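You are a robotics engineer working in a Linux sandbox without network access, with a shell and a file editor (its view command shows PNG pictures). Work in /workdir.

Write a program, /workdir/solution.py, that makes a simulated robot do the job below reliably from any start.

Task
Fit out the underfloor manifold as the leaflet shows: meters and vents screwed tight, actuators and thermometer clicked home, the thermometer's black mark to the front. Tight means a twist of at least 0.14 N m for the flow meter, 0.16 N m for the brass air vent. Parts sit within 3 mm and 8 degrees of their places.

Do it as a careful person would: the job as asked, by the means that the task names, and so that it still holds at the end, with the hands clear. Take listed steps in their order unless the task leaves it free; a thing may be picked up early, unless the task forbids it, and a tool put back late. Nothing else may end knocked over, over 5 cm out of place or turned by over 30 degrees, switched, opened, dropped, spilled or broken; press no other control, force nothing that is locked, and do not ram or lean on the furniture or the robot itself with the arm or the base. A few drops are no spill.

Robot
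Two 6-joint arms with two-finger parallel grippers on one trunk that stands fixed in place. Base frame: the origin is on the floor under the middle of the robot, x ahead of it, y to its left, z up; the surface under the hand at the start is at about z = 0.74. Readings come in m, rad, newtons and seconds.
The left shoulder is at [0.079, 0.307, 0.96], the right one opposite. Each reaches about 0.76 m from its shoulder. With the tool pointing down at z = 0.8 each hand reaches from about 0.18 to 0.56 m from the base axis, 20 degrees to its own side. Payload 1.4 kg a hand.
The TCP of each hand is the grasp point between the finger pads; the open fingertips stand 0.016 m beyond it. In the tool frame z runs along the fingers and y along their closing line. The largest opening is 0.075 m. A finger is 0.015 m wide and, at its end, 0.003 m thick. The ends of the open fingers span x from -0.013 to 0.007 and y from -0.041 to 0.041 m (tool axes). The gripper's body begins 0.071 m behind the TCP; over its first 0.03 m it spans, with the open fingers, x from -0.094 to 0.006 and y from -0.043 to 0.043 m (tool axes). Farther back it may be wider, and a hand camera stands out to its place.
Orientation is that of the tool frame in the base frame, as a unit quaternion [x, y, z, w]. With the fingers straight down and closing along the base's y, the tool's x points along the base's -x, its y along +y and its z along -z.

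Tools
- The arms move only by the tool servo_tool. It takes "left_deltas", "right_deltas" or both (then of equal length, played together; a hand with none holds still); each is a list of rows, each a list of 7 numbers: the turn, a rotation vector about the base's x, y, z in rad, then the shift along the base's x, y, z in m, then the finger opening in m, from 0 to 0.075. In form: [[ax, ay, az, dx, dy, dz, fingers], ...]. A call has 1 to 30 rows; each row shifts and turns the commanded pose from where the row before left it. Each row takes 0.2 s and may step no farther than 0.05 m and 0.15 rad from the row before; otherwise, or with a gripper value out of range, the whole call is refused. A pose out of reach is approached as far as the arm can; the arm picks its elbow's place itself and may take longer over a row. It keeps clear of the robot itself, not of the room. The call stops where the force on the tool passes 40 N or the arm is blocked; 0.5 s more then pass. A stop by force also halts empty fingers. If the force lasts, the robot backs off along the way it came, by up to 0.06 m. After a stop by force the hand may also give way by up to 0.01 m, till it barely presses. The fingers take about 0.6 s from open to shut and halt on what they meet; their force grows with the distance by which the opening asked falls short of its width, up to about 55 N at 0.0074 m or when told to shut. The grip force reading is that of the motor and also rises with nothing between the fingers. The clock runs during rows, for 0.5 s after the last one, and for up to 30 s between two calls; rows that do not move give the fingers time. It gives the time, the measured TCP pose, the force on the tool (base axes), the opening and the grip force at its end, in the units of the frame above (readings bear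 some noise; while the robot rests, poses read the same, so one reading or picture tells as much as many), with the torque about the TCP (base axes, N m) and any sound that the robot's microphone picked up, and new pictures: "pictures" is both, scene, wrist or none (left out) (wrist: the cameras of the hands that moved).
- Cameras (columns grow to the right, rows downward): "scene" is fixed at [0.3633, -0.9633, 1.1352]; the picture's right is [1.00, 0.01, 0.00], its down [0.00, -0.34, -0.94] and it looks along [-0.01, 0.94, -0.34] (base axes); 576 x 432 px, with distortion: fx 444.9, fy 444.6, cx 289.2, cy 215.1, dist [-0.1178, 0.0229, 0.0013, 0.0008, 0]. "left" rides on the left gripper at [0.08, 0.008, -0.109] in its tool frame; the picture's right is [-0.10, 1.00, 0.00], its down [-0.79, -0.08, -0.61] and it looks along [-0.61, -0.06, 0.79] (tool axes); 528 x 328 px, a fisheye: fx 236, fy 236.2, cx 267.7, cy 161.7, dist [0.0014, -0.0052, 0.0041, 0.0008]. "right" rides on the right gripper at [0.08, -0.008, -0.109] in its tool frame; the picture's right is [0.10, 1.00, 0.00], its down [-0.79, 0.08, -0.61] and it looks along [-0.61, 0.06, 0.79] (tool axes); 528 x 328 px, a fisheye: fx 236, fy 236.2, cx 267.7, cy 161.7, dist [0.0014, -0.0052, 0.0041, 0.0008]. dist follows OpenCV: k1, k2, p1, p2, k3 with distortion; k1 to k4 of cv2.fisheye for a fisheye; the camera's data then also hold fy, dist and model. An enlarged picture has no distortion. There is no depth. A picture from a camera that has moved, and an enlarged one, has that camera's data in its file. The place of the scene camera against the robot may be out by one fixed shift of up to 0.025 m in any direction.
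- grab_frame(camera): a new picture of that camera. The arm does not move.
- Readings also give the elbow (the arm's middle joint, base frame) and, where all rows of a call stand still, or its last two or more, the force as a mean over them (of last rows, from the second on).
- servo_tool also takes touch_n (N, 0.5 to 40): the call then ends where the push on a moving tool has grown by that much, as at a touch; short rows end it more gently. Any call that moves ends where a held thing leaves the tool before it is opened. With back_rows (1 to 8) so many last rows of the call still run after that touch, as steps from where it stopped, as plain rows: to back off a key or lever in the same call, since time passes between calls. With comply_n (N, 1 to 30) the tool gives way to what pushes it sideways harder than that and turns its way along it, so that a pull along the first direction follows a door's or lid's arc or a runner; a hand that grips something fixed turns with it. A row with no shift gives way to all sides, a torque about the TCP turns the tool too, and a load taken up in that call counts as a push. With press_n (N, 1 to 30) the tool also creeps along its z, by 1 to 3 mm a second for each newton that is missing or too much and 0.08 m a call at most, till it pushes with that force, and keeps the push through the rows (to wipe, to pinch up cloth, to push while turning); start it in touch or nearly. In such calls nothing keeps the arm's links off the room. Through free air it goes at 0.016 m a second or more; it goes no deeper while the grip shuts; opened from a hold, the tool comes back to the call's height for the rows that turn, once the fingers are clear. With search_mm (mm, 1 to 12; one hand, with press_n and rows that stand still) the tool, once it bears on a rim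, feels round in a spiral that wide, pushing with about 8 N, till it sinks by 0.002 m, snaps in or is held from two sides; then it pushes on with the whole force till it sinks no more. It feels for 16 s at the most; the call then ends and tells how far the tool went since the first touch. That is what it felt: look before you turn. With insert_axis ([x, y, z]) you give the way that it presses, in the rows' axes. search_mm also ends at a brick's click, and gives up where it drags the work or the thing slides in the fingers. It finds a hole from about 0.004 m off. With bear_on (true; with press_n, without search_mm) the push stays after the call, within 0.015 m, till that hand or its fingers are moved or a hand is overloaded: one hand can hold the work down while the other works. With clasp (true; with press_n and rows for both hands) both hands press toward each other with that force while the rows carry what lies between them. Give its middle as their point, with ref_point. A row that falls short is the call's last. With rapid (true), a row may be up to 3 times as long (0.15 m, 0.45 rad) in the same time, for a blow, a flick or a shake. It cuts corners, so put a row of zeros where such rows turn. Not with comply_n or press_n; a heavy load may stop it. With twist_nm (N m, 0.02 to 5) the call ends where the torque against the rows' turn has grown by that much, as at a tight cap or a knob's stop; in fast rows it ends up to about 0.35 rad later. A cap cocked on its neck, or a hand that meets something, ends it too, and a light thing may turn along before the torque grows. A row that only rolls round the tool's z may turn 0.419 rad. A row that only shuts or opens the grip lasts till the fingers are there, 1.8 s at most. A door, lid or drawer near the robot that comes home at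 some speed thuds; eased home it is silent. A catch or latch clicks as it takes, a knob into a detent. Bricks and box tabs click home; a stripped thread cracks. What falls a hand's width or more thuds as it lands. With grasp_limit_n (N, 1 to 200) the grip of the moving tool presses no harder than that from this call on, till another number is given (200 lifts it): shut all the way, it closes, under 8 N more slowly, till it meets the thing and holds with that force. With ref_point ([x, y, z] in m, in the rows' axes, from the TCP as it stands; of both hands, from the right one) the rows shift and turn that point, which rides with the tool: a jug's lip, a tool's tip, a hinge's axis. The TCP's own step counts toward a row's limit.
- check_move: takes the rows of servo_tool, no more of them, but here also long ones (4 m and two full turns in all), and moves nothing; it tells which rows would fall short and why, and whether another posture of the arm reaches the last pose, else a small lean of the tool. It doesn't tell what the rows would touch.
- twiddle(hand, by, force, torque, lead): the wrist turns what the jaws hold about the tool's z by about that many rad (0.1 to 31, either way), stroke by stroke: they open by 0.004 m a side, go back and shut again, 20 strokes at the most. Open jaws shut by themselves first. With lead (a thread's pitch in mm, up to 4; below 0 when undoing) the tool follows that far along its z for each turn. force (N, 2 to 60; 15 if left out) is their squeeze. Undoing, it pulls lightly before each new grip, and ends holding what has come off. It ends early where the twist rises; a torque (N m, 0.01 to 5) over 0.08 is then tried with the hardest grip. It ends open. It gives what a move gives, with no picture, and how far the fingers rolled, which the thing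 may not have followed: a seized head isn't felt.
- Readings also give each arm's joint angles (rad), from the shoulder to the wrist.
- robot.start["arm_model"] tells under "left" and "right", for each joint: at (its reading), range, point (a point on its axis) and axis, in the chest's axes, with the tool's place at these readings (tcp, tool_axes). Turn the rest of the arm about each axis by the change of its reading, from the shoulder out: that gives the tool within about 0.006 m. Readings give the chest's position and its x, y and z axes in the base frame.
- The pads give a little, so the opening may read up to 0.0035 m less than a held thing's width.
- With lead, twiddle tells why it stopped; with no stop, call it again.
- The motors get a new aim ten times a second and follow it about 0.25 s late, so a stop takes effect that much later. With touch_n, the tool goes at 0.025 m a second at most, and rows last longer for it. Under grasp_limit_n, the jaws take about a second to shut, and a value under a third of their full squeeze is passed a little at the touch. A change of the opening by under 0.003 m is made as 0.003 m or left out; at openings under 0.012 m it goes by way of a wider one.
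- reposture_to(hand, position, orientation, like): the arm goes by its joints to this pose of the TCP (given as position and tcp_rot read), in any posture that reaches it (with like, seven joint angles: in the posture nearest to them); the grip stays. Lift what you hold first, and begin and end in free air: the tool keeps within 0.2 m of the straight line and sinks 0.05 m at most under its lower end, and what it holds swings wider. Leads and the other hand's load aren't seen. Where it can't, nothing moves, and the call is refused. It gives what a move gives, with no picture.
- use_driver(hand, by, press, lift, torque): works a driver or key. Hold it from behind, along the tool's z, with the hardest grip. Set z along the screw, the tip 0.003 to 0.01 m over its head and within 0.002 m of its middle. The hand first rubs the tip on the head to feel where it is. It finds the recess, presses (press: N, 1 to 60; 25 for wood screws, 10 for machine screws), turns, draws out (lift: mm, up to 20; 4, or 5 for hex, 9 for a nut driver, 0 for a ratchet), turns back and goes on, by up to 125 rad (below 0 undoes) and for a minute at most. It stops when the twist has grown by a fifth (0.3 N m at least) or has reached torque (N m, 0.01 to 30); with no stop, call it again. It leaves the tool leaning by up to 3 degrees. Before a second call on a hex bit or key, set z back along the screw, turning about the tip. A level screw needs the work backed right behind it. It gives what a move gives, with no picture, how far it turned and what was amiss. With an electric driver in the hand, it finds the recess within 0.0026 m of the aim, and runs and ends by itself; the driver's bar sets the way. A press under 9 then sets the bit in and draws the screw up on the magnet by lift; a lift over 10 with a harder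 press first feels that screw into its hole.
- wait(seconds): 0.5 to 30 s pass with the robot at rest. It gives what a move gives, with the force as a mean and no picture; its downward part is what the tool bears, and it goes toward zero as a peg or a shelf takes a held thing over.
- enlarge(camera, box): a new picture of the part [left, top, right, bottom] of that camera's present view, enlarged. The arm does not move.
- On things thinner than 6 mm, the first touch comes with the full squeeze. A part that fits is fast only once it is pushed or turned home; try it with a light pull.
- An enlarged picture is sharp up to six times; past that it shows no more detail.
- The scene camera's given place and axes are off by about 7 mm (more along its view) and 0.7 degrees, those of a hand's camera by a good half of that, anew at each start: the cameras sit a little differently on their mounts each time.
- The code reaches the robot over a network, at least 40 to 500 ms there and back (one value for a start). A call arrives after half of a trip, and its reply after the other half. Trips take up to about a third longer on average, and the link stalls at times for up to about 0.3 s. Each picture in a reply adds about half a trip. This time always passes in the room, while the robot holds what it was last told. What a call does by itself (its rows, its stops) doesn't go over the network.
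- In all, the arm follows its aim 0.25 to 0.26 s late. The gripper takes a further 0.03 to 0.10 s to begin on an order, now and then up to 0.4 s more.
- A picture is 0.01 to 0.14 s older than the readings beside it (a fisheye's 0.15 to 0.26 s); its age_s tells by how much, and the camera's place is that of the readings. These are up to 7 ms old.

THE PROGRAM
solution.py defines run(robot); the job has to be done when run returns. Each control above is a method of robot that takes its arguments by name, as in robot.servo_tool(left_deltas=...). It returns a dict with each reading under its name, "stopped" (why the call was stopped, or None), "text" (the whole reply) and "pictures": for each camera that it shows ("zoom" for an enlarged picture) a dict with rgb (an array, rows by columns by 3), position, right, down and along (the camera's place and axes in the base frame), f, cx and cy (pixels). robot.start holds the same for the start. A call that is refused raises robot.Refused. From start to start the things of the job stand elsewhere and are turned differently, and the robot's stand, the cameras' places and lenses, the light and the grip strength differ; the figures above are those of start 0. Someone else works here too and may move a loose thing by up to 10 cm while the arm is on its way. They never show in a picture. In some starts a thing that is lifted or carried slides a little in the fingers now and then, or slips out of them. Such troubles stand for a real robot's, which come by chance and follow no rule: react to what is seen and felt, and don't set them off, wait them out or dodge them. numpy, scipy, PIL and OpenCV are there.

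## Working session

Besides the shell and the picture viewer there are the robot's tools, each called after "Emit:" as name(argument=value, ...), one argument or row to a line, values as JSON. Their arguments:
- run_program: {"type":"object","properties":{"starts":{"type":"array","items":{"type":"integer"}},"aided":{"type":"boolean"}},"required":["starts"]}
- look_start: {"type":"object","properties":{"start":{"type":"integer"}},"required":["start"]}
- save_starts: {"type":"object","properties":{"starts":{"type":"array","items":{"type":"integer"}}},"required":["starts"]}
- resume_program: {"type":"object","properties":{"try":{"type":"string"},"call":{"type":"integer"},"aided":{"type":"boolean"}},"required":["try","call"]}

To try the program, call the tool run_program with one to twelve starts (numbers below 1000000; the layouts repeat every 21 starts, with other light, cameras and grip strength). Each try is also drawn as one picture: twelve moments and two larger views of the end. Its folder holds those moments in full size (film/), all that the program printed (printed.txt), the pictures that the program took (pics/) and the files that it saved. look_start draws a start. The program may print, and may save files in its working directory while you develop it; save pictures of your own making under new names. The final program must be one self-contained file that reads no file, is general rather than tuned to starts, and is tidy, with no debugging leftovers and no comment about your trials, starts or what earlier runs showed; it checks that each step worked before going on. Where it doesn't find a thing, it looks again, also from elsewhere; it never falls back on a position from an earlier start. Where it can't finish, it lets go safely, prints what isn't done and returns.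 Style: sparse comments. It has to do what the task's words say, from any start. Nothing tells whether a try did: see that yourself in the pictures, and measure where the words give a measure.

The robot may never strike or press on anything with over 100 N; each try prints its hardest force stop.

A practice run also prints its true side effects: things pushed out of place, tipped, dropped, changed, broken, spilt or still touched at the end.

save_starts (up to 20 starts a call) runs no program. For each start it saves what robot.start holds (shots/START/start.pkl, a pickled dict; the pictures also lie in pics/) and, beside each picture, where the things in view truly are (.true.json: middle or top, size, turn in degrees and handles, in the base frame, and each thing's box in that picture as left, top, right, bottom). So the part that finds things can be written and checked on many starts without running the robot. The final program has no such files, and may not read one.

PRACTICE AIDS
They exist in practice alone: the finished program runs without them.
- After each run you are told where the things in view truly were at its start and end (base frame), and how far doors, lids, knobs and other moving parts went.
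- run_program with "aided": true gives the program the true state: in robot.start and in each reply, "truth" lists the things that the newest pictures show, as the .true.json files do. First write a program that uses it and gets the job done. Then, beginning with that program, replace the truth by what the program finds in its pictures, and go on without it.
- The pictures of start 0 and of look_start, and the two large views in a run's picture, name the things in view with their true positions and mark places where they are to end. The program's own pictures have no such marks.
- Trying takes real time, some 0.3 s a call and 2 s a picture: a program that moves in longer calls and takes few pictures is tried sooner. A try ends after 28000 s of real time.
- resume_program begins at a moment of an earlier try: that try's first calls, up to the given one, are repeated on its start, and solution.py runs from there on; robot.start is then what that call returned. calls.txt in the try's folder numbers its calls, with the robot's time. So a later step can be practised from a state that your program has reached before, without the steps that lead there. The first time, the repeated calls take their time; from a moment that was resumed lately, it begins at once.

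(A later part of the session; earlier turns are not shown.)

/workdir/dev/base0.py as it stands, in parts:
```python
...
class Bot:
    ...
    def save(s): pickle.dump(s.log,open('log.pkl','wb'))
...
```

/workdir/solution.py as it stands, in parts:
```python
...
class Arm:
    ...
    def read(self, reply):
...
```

Emit:
run_program(
  starts=[79,80,81,82,83,84,85,86,87,91,93],
)

```text
start 79: the program ran to its end; ended at 2066 s after 1645 calls; force stops 0; side effects: none; picture: runs/037_start79/film.png
truly, at the start (base frame, m): underfloor manifold middle [0.505, 0.123, 0.8], turned -90.0 degrees; red locking collar middle [0.648, 0.038, 0.749], turned -67.0 degrees; red locking collar middle [0.379, -0.188, 0.749], turned 124.0 degrees; red locking collar middle [0.299, -0.044, 0.749], turned 96.0 degrees; grey adapter ring middle [0.333, 0.228, 0.747], turned -49.0 degrees; grey adapter ring middle [0.628, -0.25, 0.747], turned 12.0 degrees; grey adapter ring middle [0.335, -0.319, 0.747], turned 19.0 degrees; grey adapter ring middle [0.359, -0.122, 0.747], turned 140.0 degrees; flow meter middle [0.321, 0.512, 0.787], turned -77.0 degrees; flow meter middle [0.379, 0.525, 0.787], turned -77.0 degrees; flow meter middle [0.333, 0.458, 0.787], turned -77.0 degrees; flow meter middle [0.391, 0.472, 0.787], turned -77.0 degrees; brass air vent middle [0.35, 0.403, 0.784], turned -77.0 degrees; brass air vent middle [0.418, 0.418, 0.784], turned -77.0 degrees; dial thermometer middle [0.465, 0.509, 0.761], turned -77.0 degrees; white actuator middle [0.512, -0.224, 0.765], turned -94.0 degrees
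truly, at the end (base frame, m): underfloor manifold middle [0.438, 0.069, 0.8], turned -88.0 degrees; red locking collar middle [0.486, 0.098, 0.875], turned 43.0 degrees; red locking collar middle [0.488, -0.013, 0.875], turned -49.0 degrees; red locking collar middle [0.488, 0.043, 0.875], turned 139.0 degrees; red locking collar middle [0.484, 0.153, 0.875], turned 170.0 degrees; grey adapter ring middle [0.386, 0.151, 0.83], turned -61.0 degrees; grey adapter ring middle [0.39, 0.04, 0.83], turned 57.0 degrees; grey adapter ring middle [0.388, 0.095, 0.83], turned 66.0 degrees; grey adapter ring middle [0.392, -0.015, 0.83], turned 143.0 degrees; flow meter middle [0.485, 0.098, 0.875], turned -145.0 degrees; flow meter middle [0.483, 0.153, 0.875], turned -132.0 degrees; flow meter middle [0.488, -0.012, 0.875], turned -148.0 degrees; flow meter middle [0.487, 0.043, 0.875], turned -151.0 degrees; brass air vent middle [0.49, -0.075, 0.872], turned -140.0 degrees; brass air vent middle [0.394, -0.078, 0.847], turned -146.0 degrees; dial thermometer middle [0.482, 0.209, 0.859], turned -88.0 degrees
The manifold is fitted out.

start 80: the program ran to its end; ended at 1969 s after 1535 calls; force stops 0; side effects: none; picture: runs/037_start80/film.png
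truly, at the start (base frame, m): underfloor manifold middle [0.502, 0.016, 0.8], turned -89.0 degrees; red locking collar middle [0.336, 0.086, 0.749], turned 155.0 degrees; red locking collar middle [0.296, 0.202, 0.749], turned -176.0 degrees; red locking collar middle [0.324, -0.197, 0.749], turned -142.0 degrees; grey adapter ring middle [0.323, -0.078, 0.747], turned -55.0 degrees; grey adapter ring middle [0.353, -0.309, 0.747], turned -18.0 degrees; grey adapter ring middle [0.29, -0.282, 0.747], turned 146.0 degrees; grey adapter ring middle [0.353, -0.394, 0.747], turned -40.0 degrees; flow meter middle [0.354, 0.391, 0.787], turned -73.0 degrees; flow meter middle [0.412, 0.409, 0.787], turned -73.0 degrees; flow meter middle [0.371, 0.338, 0.787], turned -73.0 degrees; flow meter middle [0.428, 0.356, 0.787], turned -73.0 degrees; brass air vent middle [0.393, 0.284, 0.784], turned -73.0 degrees; brass air vent middle [0.46, 0.305, 0.784], turned -73.0 degrees; dial thermometer middle [0.498, 0.399, 0.761], turned -73.0 degrees; white actuator middle [0.509, -0.276, 0.759], turned 77.0 degrees
truly, at the end (base frame, m): underfloor manifold middle [0.436, 0.003, 0.8], turned -92.0 degrees; red locking collar middle [0.486, 0.084, 0.875], turned -35.0 degrees; red locking collar middle [0.483, -0.027, 0.875], turned 106.0 degrees; red locking collar middle [0.485, 0.029, 0.875], turned 166.0 degrees; red locking collar middle [0.482, -0.081, 0.875], turned -129.0 degrees; grey adapter ring middle [0.39, 0.086, 0.83], turned -42.0 degrees; grey adapter ring middle [0.389, 0.03, 0.83], turned 25.0 degrees; grey adapter ring middle [0.386, -0.024, 0.83], turned 130.0 degrees; grey adapter ring middle [0.385, -0.079, 0.83], turned 17.0 degrees; flow meter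 middle [0.485, 0.029, 0.875], turned -134.0 degrees; flow meter middle [0.486, 0.084, 0.875], turned -135.0 degrees; flow meter middle [0.481, -0.081, 0.875], turned -138.0 degrees; flow meter middle [0.483, -0.026, 0.875], turned -122.0 degrees; brass air vent middle [0.48, -0.145, 0.872], turned -93.0 degrees; brass air vent middle [0.384, -0.142, 0.847], turned -135.0 degrees; dial thermometer middle [0.488, 0.139, 0.859], turned -92.0 degrees
The manifold is fitted out.

start 81: the program ran to its end; ended at 1877 s after 1377 calls; force stops 0; side effects: none; picture: runs/037_start81/film.png
truly, at the start (base frame, m): underfloor manifold middle [0.417, 0.025, 0.8], turned -87.0 degrees; red locking collar middle [0.275, 0.329, 0.749], turned 1.0 degrees; red locking collar middle [0.608, 0.078, 0.749], turned -140.0 degrees; red locking collar middle [0.247, 0.053, 0.749], turned 49.0 degrees; red locking collar middle [0.266, 0.124, 0.749], turned -98.0 degrees; grey adapter ring middle [0.564, -0.395, 0.747], turned 42.0 degrees; grey adapter ring middle [0.718, -0.191, 0.747], turned -68.0 degrees; grey adapter ring middle [0.249, -0.193, 0.747], turned -119.0 degrees; grey adapter ring middle [0.643, -0.181, 0.747], turned -166.0 degrees; flow meter middle [0.344, 0.449, 0.787], turned -70.0 degrees; flow meter middle [0.401, 0.47, 0.787], turned -70.0 degrees; flow meter middle [0.363, 0.398, 0.787], turned -70.0 degrees; flow meter middle [0.42, 0.418, 0.787], turned -70.0 degrees; brass air vent middle [0.388, 0.345, 0.784], turned -70.0 degrees; brass air vent middle [0.454, 0.369, 0.784], turned -70.0 degrees; dial thermometer middle [0.488, 0.464, 0.761], turned -70.0 degrees
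truly, at the end (base frame, m): underfloor manifold middle [0.417, 0.025, 0.8], turned -87.0 degrees; red locking collar middle [0.464, 0.056, 0.875], turned -87.0 degrees; red locking collar middle [0.461, 0.111, 0.875], turned -92.0 degrees; red locking collar middle [0.47, -0.054, 0.875], turned 8.0 degrees; red locking collar middle [0.468, 0.001, 0.875], turned -127.0 degrees; grey adapter ring middle [0.367, 0.049, 0.83], turned 90.0 degrees; grey adapter ring middle [0.374, -0.06, 0.83], turned -56.0 degrees; grey adapter ring middle [0.364, 0.106, 0.83], turned -72.0 degrees; grey adapter ring middle [0.37, -0.005, 0.83], turned -119.0 degrees; flow meter middle [0.464, 0.056, 0.875], turned -117.0 degrees; flow meter middle [0.461, 0.111, 0.875], turned -117.0 degrees; flow meter middle [0.47, -0.054, 0.875], turned -130.0 degrees; flow meter middle [0.467, 0.001, 0.875], turned -132.0 degrees; brass air vent middle [0.474, -0.118, 0.872], turned -132.0 degrees; brass air vent middle [0.378, -0.123, 0.847], turned -131.0 degrees; dial thermometer middle [0.457, 0.166, 0.859], turned -86.0 degrees
Setback: the locking collar sits awkwardly in the fingers.
The manifold is fitted out.

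start 82: the program ran to its end; ended at 2757 s after 1616 calls; force stops 0; side effects: none; picture: runs/037_start82/film.png
truly, at the start (base frame, m): underfloor manifold middle [0.49, 0.131, 0.8], turned -87.0 degrees; red locking collar middle [0.336, 0.113, 0.749], turned 138.0 degrees; red locking collar middle [0.659, 0.186, 0.749], turned 116.0 degrees; red locking collar middle [0.305, 0.328, 0.749], turned 180.0 degrees; red locking collar middle [0.307, 0.015, 0.749], turned -30.0 degrees; grey adapter ring middle [0.387, -0.319, 0.747], turned -48.0 degrees; grey adapter ring middle [0.667, -0.121, 0.747], turned 67.0 degrees; grey adapter ring middle [0.573, -0.322, 0.747], turned -39.0 degrees; grey adapter ring middle [0.336, -0.124, 0.747], turned -41.0 degrees; flow meter middle [0.493, 0.609, 0.787], turned -121.0 degrees; flow meter middle [0.544, 0.578, 0.787], turned -121.0 degrees; flow meter middle [0.464, 0.562, 0.787], turned -121.0 degrees; flow meter middle [0.515, 0.531, 0.787], turned -121.0 degrees; brass air vent middle [0.438, 0.51, 0.784], turned -121.0 degrees; brass air vent middle [0.498, 0.474, 0.784], turned -121.0 degrees; dial thermometer middle [0.594, 0.506, 0.761], turned -121.0 degrees
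truly, at the end (base frame, m): underfloor manifold middle [0.432, 0.06, 0.8], turned -89.0 degrees; red locking collar middle [0.482, -0.021, 0.875], turned 40.0 degrees; red locking collar middle [0.478, 0.144, 0.875], turned 147.0 degrees; red locking collar middle [0.479, 0.088, 0.875], turned 122.0 degrees; red locking collar middle [0.481, 0.033, 0.875], turned -29.0 degrees; grey adapter ring middle [0.384, 0.03, 0.83], turned 12.0 degrees; grey adapter ring middle [0.381, 0.14, 0.83], turned 83.0 degrees; grey adapter ring middle [0.383, 0.085, 0.83], turned -62.0 degrees; grey adapter ring middle [0.385, -0.024, 0.83], turned 34.0 degrees; flow meter middle [0.479, 0.089, 0.875], turned 143.0 degrees; flow meter middle [0.482, -0.021, 0.875], turned 163.0 degrees; flow meter middle [0.478, 0.144, 0.875], turned 167.0 degrees; flow meter middle [0.481, 0.034, 0.875], turned 151.0 degrees; brass air vent middle [0.388, -0.087, 0.847], turned 165.0 degrees; brass air vent middle [0.484, -0.085, 0.872], turned 152.0 degrees; dial thermometer middle [0.476, 0.199, 0.859], turned -88.0 degrees
Setback: the adapter ring sits awkwardly in the fingers.
Setback: the adapter ring slipped out of the fingers.
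Setback: the actuator slipped out of the fingers.
The manifold is fitted out.

start 83: the program ran to its end; ended at 1900 s after 1442 calls; force stops 0; side effects: none; picture: runs/037_start83/film.png
truly, at the start (base frame, m): underfloor manifold middle [0.469, 0.093, 0.8], turned -87.0 degrees; red locking collar middle [0.331, 0.186, 0.749], turned -163.0 degrees; red locking collar middle [0.61, 0.027, 0.749], turned 32.0 degrees; red locking collar middle [0.326, -0.094, 0.749], turned 31.0 degrees; red locking collar middle [0.301, 0.125, 0.749], turned 4.0 degrees; grey adapter ring middle [0.253, 0.071, 0.747], turned 102.0 degrees; grey adapter ring middle [0.388, -0.388, 0.747], turned -136.0 degrees; grey adapter ring middle [0.253, -0.221, 0.747], turned 33.0 degrees; grey adapter ring middle [0.551, -0.206, 0.747], turned 102.0 degrees; flow meter middle [0.389, 0.471, 0.787], turned -67.0 degrees; flow meter middle [0.444, 0.495, 0.787], turned -67.0 degrees; flow meter middle [0.411, 0.421, 0.787], turned -67.0 degrees; flow meter middle [0.466, 0.445, 0.787], turned -67.0 degrees; brass air vent middle [0.438, 0.369, 0.784], turned -67.0 degrees; brass air vent middle [0.503, 0.397, 0.784], turned -67.0 degrees; dial thermometer middle [0.531, 0.495, 0.761], turned -67.0 degrees
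truly, at the end (base frame, m): underfloor manifold middle [0.435, 0.063, 0.8], turned -88.0 degrees; red locking collar middle [0.481, 0.092, 0.875], turned -88.0 degrees; red locking collar middle [0.48, 0.148, 0.875], turned 21.0 degrees; red locking collar middle [0.485, 0.037, 0.875], turned 62.0 degrees; red locking collar middle [0.487, -0.018, 0.875], turned -72.0 degrees; grey adapter ring middle [0.383, 0.145, 0.83], turned 135.0 degrees; grey adapter ring middle [0.39, -0.021, 0.83], turned -75.0 degrees; grey adapter ring middle [0.388, 0.033, 0.83], turned 8.0 degrees; grey adapter ring middle [0.385, 0.089, 0.83], turned 135.0 degrees; flow meter middle [0.482, 0.093, 0.875], turned -124.0 degrees; flow meter middle [0.48, 0.148, 0.875], turned -117.0 degrees; flow meter middle [0.486, -0.017, 0.875], turned -122.0 degrees; flow meter middle [0.484, 0.038, 0.875], turned -131.0 degrees; brass air vent middle [0.489, -0.081, 0.872], turned -128.0 degrees; brass air vent middle [0.393, -0.085, 0.847], turned -133.0 degrees; dial thermometer middle [0.477, 0.203, 0.859], turned -87.0 degrees
The manifold is fitted out.

start 84: the program ran to its end; ended at 2288 s after 1998 calls; force stops 0; side effects: none; picture: runs/037_start84/film.png
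truly, at the start (base frame, m): underfloor manifold middle [0.518, -0.005, 0.8], turned -91.0 degrees; red locking collar middle [0.36, 0.054, 0.749], turned -32.0 degrees; red locking collar middle [0.674, -0.023, 0.749], turned -51.0 degrees; red locking collar middle [0.355, -0.237, 0.749], turned 21.0 degrees; red locking collar middle [0.33, -0.387, 0.749], turned -42.0 degrees; grey adapter ring middle [0.283, -0.278, 0.747], turned 73.0 degrees; grey adapter ring middle [0.493, -0.352, 0.747], turned 143.0 degrees; grey adapter ring middle [0.365, -0.17, 0.747], turned 162.0 degrees; grey adapter ring middle [0.41, -0.475, 0.747], turned 49.0 degrees; flow meter middle [0.426, 0.425, 0.787], turned -85.0 degrees; flow meter middle [0.486, 0.43, 0.787], turned -85.0 degrees; flow meter middle [0.431, 0.371, 0.787], turned -85.0 degrees; flow meter middle [0.491, 0.376, 0.787], turned -85.0 degrees; brass air vent middle [0.441, 0.313, 0.784], turned -85.0 degrees; brass air vent middle [0.51, 0.319, 0.784], turned -85.0 degrees; dial thermometer middle [0.569, 0.402, 0.761], turned -85.0 degrees
truly, at the end (base frame, m): underfloor manifold middle [0.432, 0.035, 0.8], turned -91.0 degrees; red locking collar middle [0.481, 0.062, 0.875], turned -61.0 degrees; red locking collar middle [0.479, 0.006, 0.875], turned -66.0 degrees; red locking collar middle [0.482, 0.116, 0.875], turned 50.0 degrees; red locking collar middle [0.478, -0.048, 0.875], turned -4.0 degrees; grey adapter ring middle [0.385, 0.063, 0.83], turned 57.0 degrees; grey adapter ring middle [0.386, 0.119, 0.83], turned -159.0 degrees; grey adapter ring middle [0.382, -0.047, 0.83], turned 113.0 degrees; grey adapter ring middle [0.383, 0.008, 0.83], turned -175.0 degrees; flow meter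 middle [0.481, 0.062, 0.875], turned -136.0 degrees; flow meter middle [0.482, 0.117, 0.875], turned -107.0 degrees; flow meter middle [0.479, -0.048, 0.875], turned -135.0 degrees; flow meter middle [0.48, 0.007, 0.875], turned -135.0 degrees; brass air vent middle [0.478, -0.112, 0.872], turned -145.0 degrees; brass air vent middle [0.382, -0.11, 0.847], turned -131.0 degrees; dial thermometer middle [0.483, 0.172, 0.859], turned -91.0 degrees
Setback: no locking collar is to be found.
Setback: the locking collar has moved.
Setback: the adapter ring is not where it was.
Setback: the fingers met something on their way down.
Setback: no adapter ring is to be found.
The manifold is fitted out.

start 85: the program ran to its end; ended at 2146 s after 1509 calls; force stops 0; side effects: none; picture: runs/037_start85/film.png
truly, at the start (base frame, m): underfloor manifold middle [0.541, 0.026, 0.8], turned -92.0 degrees; red locking collar middle [0.349, 0.094, 0.749], turned -87.0 degrees; red locking collar middle [0.384, 0.001, 0.749], turned -7.0 degrees; red locking collar middle [0.327, -0.051, 0.749], turned -128.0 degrees; red locking collar middle [0.355, 0.15, 0.749], turned 30.0 degrees; grey adapter ring middle [0.47, -0.397, 0.747], turned 145.0 degrees; grey adapter ring middle [0.403, -0.138, 0.747], turned 179.0 degrees; grey adapter ring middle [0.607, -0.403, 0.747], turned -89.0 degrees; grey adapter ring middle [0.413, -0.236, 0.747], turned 73.0 degrees; flow meter middle [0.401, 0.444, 0.787], turned -74.0 degrees; flow meter middle [0.459, 0.461, 0.787], turned -74.0 degrees; flow meter middle [0.417, 0.391, 0.787], turned -74.0 degrees; flow meter middle [0.474, 0.408, 0.787], turned -74.0 degrees; brass air vent middle [0.438, 0.337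, 0.784], turned -74.0 degrees; brass air vent middle [0.505, 0.356, 0.784], turned -74.0 degrees; dial thermometer middle [0.545, 0.45, 0.761], turned -74.0 degrees
truly, at the end (base frame, m): underfloor manifold middle [0.435, 0.049, 0.8], turned -89.0 degrees; red locking collar middle [0.484, -0.032, 0.875], turned -85.0 degrees; red locking collar middle [0.481, 0.132, 0.875], turned 40.0 degrees; red locking collar middle [0.484, 0.022, 0.875], turned -141.0 degrees; red locking collar middle [0.482, 0.078, 0.875], turned 2.0 degrees; grey adapter ring middle [0.386, 0.076, 0.83], turned -154.0 degrees; grey adapter ring middle [0.387, 0.021, 0.83], turned -150.0 degrees; grey adapter ring middle [0.387, -0.034, 0.83], turned -29.0 degrees; grey adapter ring middle [0.386, 0.131, 0.83], turned 104.0 degrees; flow meter middle [0.483, 0.077, 0.875], turned -116.0 degrees; flow meter middle [0.482, 0.132, 0.875], turned -119.0 degrees; flow meter middle [0.484, -0.033, 0.875], turned -131.0 degrees; flow meter middle [0.483, 0.022, 0.875], turned -133.0 degrees; brass air vent middle [0.485, -0.096, 0.872], turned -134.0 degrees; brass air vent middle [0.389, -0.097, 0.847], turned -136.0 degrees; dial thermometer middle [0.481, 0.188, 0.859], turned -89.0 degrees
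The manifold is fitted out.

start 86: the program ran to its end; ended at 2236 s after 1651 calls; force stops 0; side effects: none; picture: runs/037_start86/film.png
truly, at the start (base frame, m): underfloor manifold middle [0.572, 0.009, 0.8], turned -91.0 degrees; red locking collar middle [0.769, 0.235, 0.749], turned 177.0 degrees; red locking collar middle [0.346, -0.181, 0.749], turned 156.0 degrees; red locking collar middle [0.343, 0.079, 0.749], turned -13.0 degrees; red locking collar middle [0.356, -0.064, 0.749], turned 64.0 degrees; grey adapter ring middle [0.586, -0.414, 0.747], turned 112.0 degrees; grey adapter ring middle [0.414, -0.119, 0.747], turned 101.0 degrees; grey adapter ring middle [0.407, 0.056, 0.747], turned 130.0 degrees; grey adapter ring middle [0.414, -0.479, 0.747], turned 92.0 degrees; flow meter middle [0.409, 0.416, 0.787], turned -96.0 degrees; flow meter middle [0.468, 0.41, 0.787], turned -96.0 degrees; flow meter middle [0.403, 0.361, 0.787], turned -96.0 degrees; flow meter middle [0.463, 0.355, 0.787], turned -96.0 degrees; brass air vent middle [0.403, 0.303, 0.784], turned -96.0 degrees; brass air vent middle [0.472, 0.296, 0.784], turned -96.0 degrees; dial thermometer middle [0.545, 0.367, 0.761], turned -96.0 degrees
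truly, at the end (base frame, m): underfloor manifold middle [0.44, 0.023, 0.8], turned -86.0 degrees; red locking collar middle [0.484, 0.109, 0.875], turned 164.0 degrees; red locking collar middle [0.494, -0.056, 0.875], turned 161.0 degrees; red locking collar middle [0.487, 0.054, 0.875], turned 7.0 degrees; red locking collar middle [0.491, -0.002, 0.875], turned 82.0 degrees; grey adapter ring middle [0.393, -0.008, 0.83], turned 174.0 degrees; grey adapter ring middle [0.387, 0.102, 0.83], turned 76.0 degrees; grey adapter ring middle [0.39, 0.047, 0.83], turned 149.0 degrees; grey adapter ring middle [0.397, -0.063, 0.83], turned 170.0 degrees; flow meter middle [0.483, 0.109, 0.875], turned -146.0 degrees; flow meter middle [0.487, 0.054, 0.875], turned -125.0 degrees; flow meter middle [0.49, -0.001, 0.875], turned -151.0 degrees; flow meter middle [0.494, -0.056, 0.875], turned -160.0 degrees; brass air vent middle [0.402, -0.126, 0.847], turned -146.0 degrees; brass air vent middle [0.498, -0.119, 0.872], turned -146.0 degrees; dial thermometer middle [0.479, 0.164, 0.859], turned -86.0 degrees
The manifold is fitted out.

start 87: the program ran to its end; ended at 2756 s after 1514 calls; force stops 0; side effects: none; picture: runs/037_start87/film.png
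truly, at the start (base frame, m): underfloor manifold middle [0.494, 0.077, 0.8], turned -94.0 degrees; red locking collar middle [0.262, 0.199, 0.749], turned 17.0 degrees; red locking collar middle [0.289, -0.091, 0.749], turned -67.0 degrees; red locking collar middle [0.316, 0.072, 0.749], turned -144.0 degrees; red locking collar middle [0.336, 0.21, 0.749], turned 166.0 degrees; grey adapter ring middle [0.312, -0.39, 0.747], turned 171.0 degrees; grey adapter ring middle [0.327, -0.032, 0.747], turned -102.0 degrees; grey adapter ring middle [0.463, -0.312, 0.747], turned -46.0 degrees; grey adapter ring middle [0.568, -0.387, 0.747], turned -91.0 degrees; flow meter middle [0.27, 0.465, 0.787], turned -55.0 degrees; flow meter middle [0.32, 0.5, 0.787], turned -55.0 degrees; flow meter middle [0.302, 0.42, 0.787], turned -55.0 degrees; flow meter middle [0.351, 0.455, 0.787], turned -55.0 degrees; brass air vent middle [0.339, 0.376, 0.784], turned -55.0 degrees; brass air vent middle [0.397, 0.416, 0.784], turned -55.0 degrees; dial thermometer middle [0.405, 0.517, 0.761], turned -55.0 degrees
truly, at the end (base frame, m): underfloor manifold middle [0.434, 0.053, 0.8], turned -96.0 degrees; red locking collar middle [0.484, 0.075, 0.875], turned 57.0 degrees; red locking collar middle [0.478, 0.02, 0.875], turned 1.0 degrees; red locking collar middle [0.475, -0.034, 0.875], turned -112.0 degrees; red locking collar middle [0.489, 0.13, 0.875], turned -140.0 degrees; grey adapter ring middle [0.383, 0.03, 0.83], turned -90.0 degrees; grey adapter ring middle [0.388, 0.085, 0.83], turned -139.0 degrees; grey adapter ring middle [0.394, 0.139, 0.83], turned 10.0 degrees; grey adapter ring middle [0.377, -0.024, 0.83], turned -38.0 degrees; flow meter middle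 [0.479, 0.021, 0.875], turned -155.0 degrees; flow meter middle [0.49, 0.13, 0.875], turned -106.0 degrees; flow meter middle [0.474, -0.034, 0.875], turned -154.0 degrees; flow meter middle [0.485, 0.076, 0.875], turned -116.0 degrees; brass air vent middle [0.467, -0.097, 0.872], turned -168.0 degrees; brass air vent middle [0.372, -0.088, 0.847], turned -125.0 degrees; dial thermometer middle [0.495, 0.186, 0.859], turned -95.0 degrees
Setback: the locking collar has moved.
Setback: the locking collar slipped out of the fingers.
The manifold is fitted out.

start 91: the program ran to its end; ended at 2053 s after 1593 calls; force stops 0; side effects: none; picture: runs/037_start91/film.png
truly, at the start (base frame, m): underfloor manifold middle [0.562, 0.028, 0.8], turned -90.0 degrees; red locking collar middle [0.384, 0.217, 0.749], turned 53.0 degrees; red locking collar middle [0.325, -0.166, 0.749], turned 3.0 degrees; red locking collar middle [0.339, 0.088, 0.749], turned -142.0 degrees; grey adapter ring middle [0.463, -0.401, 0.747], turned -27.0 degrees; grey adapter ring middle [0.552, -0.384, 0.747], turned 35.0 degrees; grey adapter ring middle [0.373, -0.065, 0.747], turned -131.0 degrees; grey adapter ring middle [0.443, -0.324, 0.747], turned 98.0 degrees; flow meter middle [0.433, 0.401, 0.787], turned -61.0 degrees; flow meter middle [0.485, 0.43, 0.787], turned -61.0 degrees; flow meter middle [0.46, 0.353, 0.787], turned -61.0 degrees; flow meter middle [0.512, 0.382, 0.787], turned -61.0 degrees; brass air vent middle [0.493, 0.305, 0.784], turned -61.0 degrees; brass air vent middle [0.554, 0.339, 0.784], turned -61.0 degrees; dial thermometer middle [0.572, 0.439, 0.761], turned -61.0 degrees; white actuator middle [0.546, -0.241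, 0.765], turned -87.0 degrees
truly, at the end (base frame, m): underfloor manifold middle [0.437, 0.007, 0.8], turned -99.0 degrees; red locking collar middle [0.497, 0.081, 0.875], turned 29.0 degrees; red locking collar middle [0.489, 0.026, 0.875], turned -159.0 degrees; red locking collar middle [0.472, -0.083, 0.875], turned 10.0 degrees; red locking collar middle [0.48, -0.028, 0.875], turned -152.0 degrees; grey adapter ring middle [0.376, -0.067, 0.83], turned 24.0 degrees; grey adapter ring middle [0.384, -0.012, 0.83], turned 86.0 degrees; grey adapter ring middle [0.393, 0.041, 0.83], turned -96.0 degrees; grey adapter ring middle [0.402, 0.096, 0.83], turned 151.0 degrees; flow meter middle [0.489, 0.026, 0.875], turned -130.0 degrees; flow meter middle [0.498, 0.081, 0.875], turned -99.0 degrees; flow meter middle [0.471, -0.082, 0.875], turned -98.0 degrees; flow meter middle [0.48, -0.028, 0.875], turned -132.0 degrees; brass air vent middle [0.461, -0.145, 0.872], turned -129.0 degrees; brass air vent middle [0.366, -0.129, 0.847], turned -120.0 degrees; dial thermometer middle [0.506, 0.136, 0.859], turned -99.0 degrees
Setback: the actuator has moved.
Setback: the locking collar sits awkwardly in the fingers.
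The manifold is fitted out.

start 93: the program ran to its end; ended at 2370 s after 1821 calls; force stops 0; side effects: none; picture: runs/037_start93/film.png
truly, at the start (base frame, m): underfloor manifold middle [0.61, 0.0, 0.8], turned -90.0 degrees; red locking collar middle [0.454, 0.098, 0.749], turned 74.0 degrees; red locking collar middle [0.749, -0.115, 0.749], turned 69.0 degrees; red locking collar middle [0.407, 0.289, 0.749], turned 87.0 degrees; red locking collar middle [0.395, -0.19, 0.749], turned -135.0 degrees; grey adapter ring middle [0.408, -0.059, 0.747], turned 29.0 degrees; grey adapter ring middle [0.496, -0.369, 0.747], turned -180.0 degrees; grey adapter ring middle [0.463, -0.161, 0.747], turned -24.0 degrees; grey adapter ring middle [0.424, -0.259, 0.747], turned 93.0 degrees; flow meter middle [0.49, 0.375, 0.787], turned -82.0 degrees; flow meter middle [0.55, 0.383, 0.787], turned -82.0 degrees; flow meter middle [0.498, 0.32, 0.787], turned -82.0 degrees; flow meter middle [0.557, 0.329, 0.787], turned -82.0 degrees; brass air vent middle [0.511, 0.264, 0.784], turned -82.0 degrees; brass air vent middle [0.58, 0.273, 0.784], turned -82.0 degrees; dial thermometer middle [0.634, 0.36, 0.761], turned -82.0 degrees
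truly, at the end (base frame, m): underfloor manifold middle [0.437, -0.017, 0.8], turned -95.0 degrees; red locking collar middle [0.493, 0.061, 0.875], turned 112.0 degrees; red locking collar middle [0.484, -0.049, 0.875], turned 37.0 degrees; red locking collar middle [0.487, 0.006, 0.875], turned 51.0 degrees; red locking collar middle [0.477, -0.104, 0.875], turned -125.0 degrees; grey adapter ring middle [0.397, 0.069, 0.83], turned 40.0 degrees; grey adapter ring middle [0.386, -0.041, 0.83], turned -67.0 degrees; grey adapter ring middle [0.382, -0.096, 0.83], turned -41.0 degrees; grey adapter ring middle [0.392, 0.014, 0.83], turned 118.0 degrees; flow meter middle [0.488, 0.006, 0.875], turned -142.0 degrees; flow meter middle [0.493, 0.06, 0.875], turned -128.0 degrees; flow meter middle [0.478, -0.104, 0.875], turned -111.0 degrees; flow meter middle [0.483, -0.049, 0.875], turned -97.0 degrees; brass air vent middle [0.472, -0.167, 0.872], turned -97.0 degrees; brass air vent middle [0.376, -0.158, 0.847], turned -143.0 degrees; dial thermometer middle [0.498, 0.116, 0.859], turned -96.0 degrees
The manifold is fitted out.
```

```bash
cd /workdir && wc -l solution.py && cat src/*.py | cmp - solution.py && echo same && python -c "import ast;ast.parse(open('solution.py').read());print('parses')" && ls runs | grep '^037' && ls runs/037_start82 runs/037_start82/film && for d in runs/037_start*; do echo "== $d"; cat $d/printed.txt; done; cat dev/mont.py
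```

```text
2351 solution.py
same
parses
037_start79
037_start80
037_start81
037_start82
037_start83
037_start84
037_start85
037_start86
037_start87
037_start91
037_start93
runs/037_start82:
calls.txt
film
film.png
pics
printed.txt
solution.py

runs/037_start82/film:
00_0s.png
01_73s.png
02_121s.png
03_245s.png
04_475s.png
05_731s.png
06_902s.png
07_1236s.png
08_1692s.png
09_2201s.png
10_2440s.png
11_2757s.png
== runs/037_start79
The manifold is fitted out.
== runs/037_start80
The manifold is fitted out.
== runs/037_start81
Setback: the locking collar sits awkwardly in the fingers.
The manifold is fitted out.
== runs/037_start82
Setback: the adapter ring sits awkwardly in the fingers.
Setback: the adapter ring slipped out of the fingers.
Setback: the actuator slipped out of the fingers.
The manifold is fitted out.
== runs/037_start83
The manifold is fitted out.
== runs/037_start84
Setback: no locking collar is to be found.
Setback: the locking collar has moved.
Setback: the adapter ring is not where it was.
Setback: the fingers met something on their way down.
Setback: no adapter ring is to be found.
The manifold is fitted out.
== runs/037_start85
The manifold is fitted out.
== runs/037_start86
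The manifold is fitted out.
== runs/037_start87
Setback: the locking collar has moved.
Setback: the locking collar slipped out of the fingers.
The manifold is fitted out.
== runs/037_start91
Setback: the actuator has moved.
Setback: the locking collar sits awkwardly in the fingers.
The manifold is fitted out.
== runs/037_start93
The manifold is fitted out.
import sys,glob
from PIL import Image, ImageDraw
def mont(files,out,cols=3,scale=1.0):
    ims=[Image.open(f) if isinstance(f,str) else Image.fromarray(f) for f in files]
    ims=[i.convert('RGB').resize((int(i.width*scale),int(i.height*scale)),Image.LANCZOS) for i in ims]
    rows=[ims[i:i+cols] for i in range(0,len(ims),cols)]
    W=Image.new('RGB',(max(sum(i.width for i in r) for r in rows),sum(max(i.height for i in r) for r in rows)))
    y=0;k=0
    for r in rows:
        x=0
        for i in r:
            W.paste(i,(x,y))
            if isinstance(files[k],str): ImageDraw.Draw(W).text((x+2,y+2),files[k].split('/')[-1],fill=(255,255,0))
            x+=i.width;k+=1
        y+=max(i.height for i in r)
    W.save(out)
if __name__=='__main__':
    mont(sys.argv[3:],'/workdir/pics/m.png',int(sys.argv[1]),float(sys.argv[2]))
```

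View /workdir/runs/037_start82/film.png

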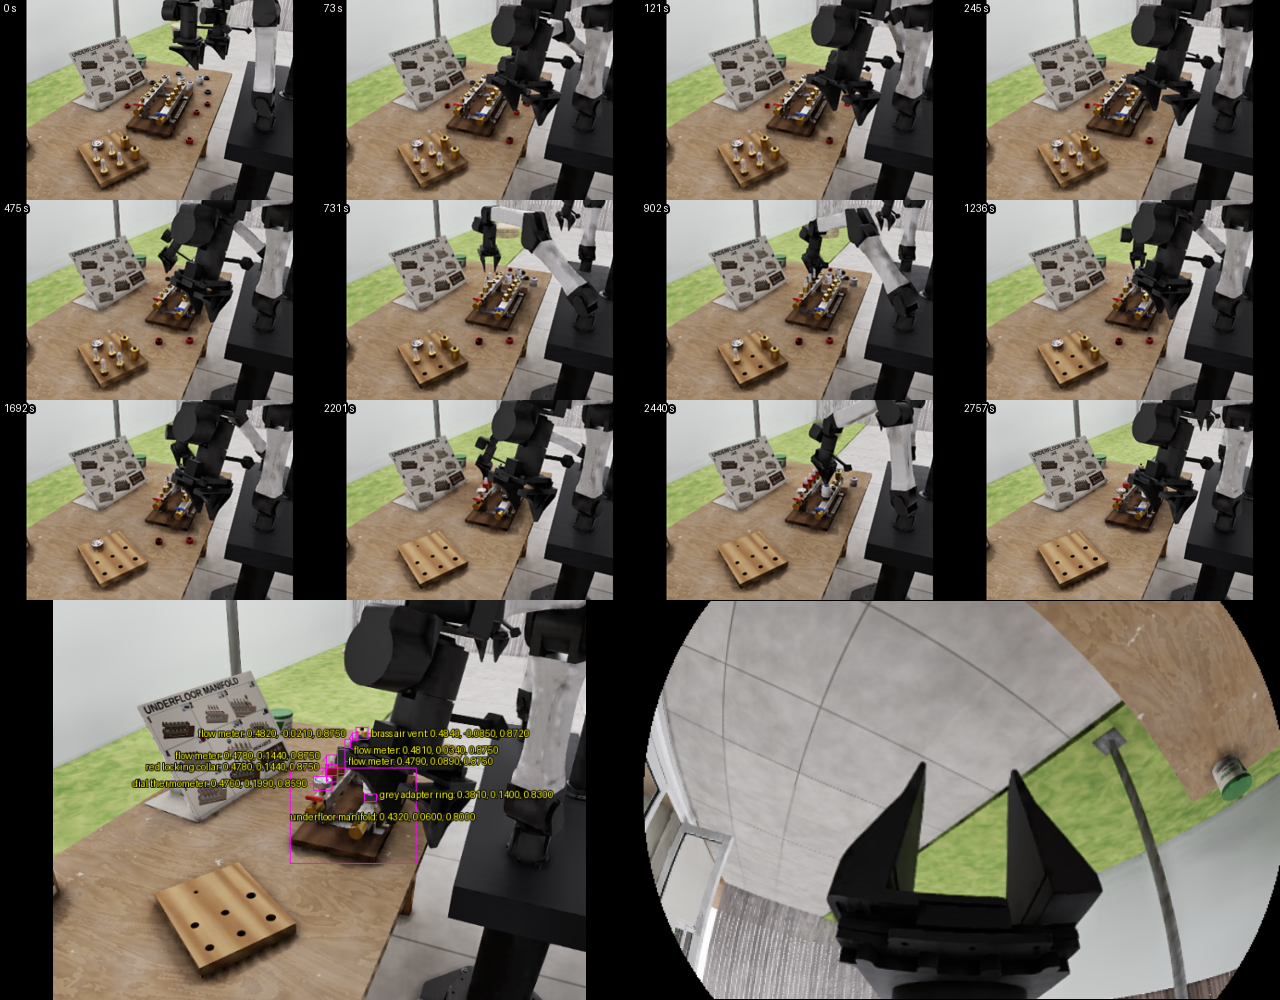

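```bash
cd /workdir && for d in runs/037_start*; do echo "== $d: $(ls $d/pics | grep png | sort -V | tail -4 | tr '\n' ' ')"; cmp $d/solution.py solution.py; done; tail -12 runs/037_start82/calls.txt | cut -c1-200; sed -n '/^def run/,$p' solution.py
```

```text
== runs/037_start79: 1698_zoom.png 1714_zoom.png 1715_zoom.png 1716_zoom.png 
== runs/037_start80: 1588_zoom.png 1601_zoom.png 1602_zoom.png 1603_zoom.png 
== runs/037_start81: 1424_zoom.png 1441_zoom.png 1442_zoom.png 1443_zoom.png 
== runs/037_start82: 1675_left.png 1676_zoom.png 1691_zoom.png 1692_zoom.png 
== runs/037_start83: 1492_zoom.png 1507_zoom.png 1508_zoom.png 1509_zoom.png 
== runs/037_start84: 2051_zoom.png 2067_zoom.png 2068_zoom.png 2069_zoom.png 
== runs/037_start85: 1562_zoom.png 1578_zoom.png 1579_zoom.png 1580_zoom.png 
== runs/037_start86: 1708_zoom.png 1722_zoom.png 1723_zoom.png 1724_zoom.png 
== runs/037_start87: 1570_left.png 1571_zoom.png 1589_zoom.png 1590_zoom.png 
== runs/037_start91: 1646_zoom.png 1660_zoom.png 1661_zoom.png 1662_zoom.png 
== runs/037_start93: 1878_zoom.png 1891_zoom.png 1892_zoom.png 1893_zoom.png 
1605 2738.0 s servo_tool
1606 2739.4 s servo_tool
1607 2740.7 s servo_tool
1608 2742.1 s servo_tool
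1609 2743.4 s servo_tool
1610 2744.8 s servo_tool
1611 2746.1 s servo_tool
1612 2747.7 s servo_tool
1613 2749.2 s servo_tool
1614 2749.6 s enlarge
1615 2750.3 s enlarge
1616 2756.9 s servo_tool
def run(robot):
    fitter = Fitter(robot)
    fitter.work()
    fitter.persist(fitter.withdraw)
    left = [seat.shape.name for seat in fitter.seats if not seat.done]
    print("Not done: " + ", ".join(left) + "." if left else "The manifold is fitted out.")
```

```bash
cd /workdir && python - <<'E'
import glob,re
from PIL import Image, ImageDraw
runs=sorted(glob.glob('runs/037_start*'))
for part,sel in enumerate((runs[:4],runs[4:8],runs[8:])):
    W=Image.new('RGB',(3*500,len(sel)*320))
    for r,d in enumerate(sel):
        fs=sorted(glob.glob(d+'/pics/*.png'),key=lambda f:int(re.match(r'\d+',f.split('/')[-1]).group()))[-3:]
        for c,f in enumerate(fs):
            im=Image.open(f).convert('RGB'); im.thumbnail((500,320))
            W.paste(im,(c*500,r*320)); ImageDraw.Draw(W).text((c*500+3,r*320+3),d[-7:]+' '+f.split('/')[-1],fill=(255,255,0))
    W.save(f'pics/end037_{part}.png')
E
```

```text
(no output)
```

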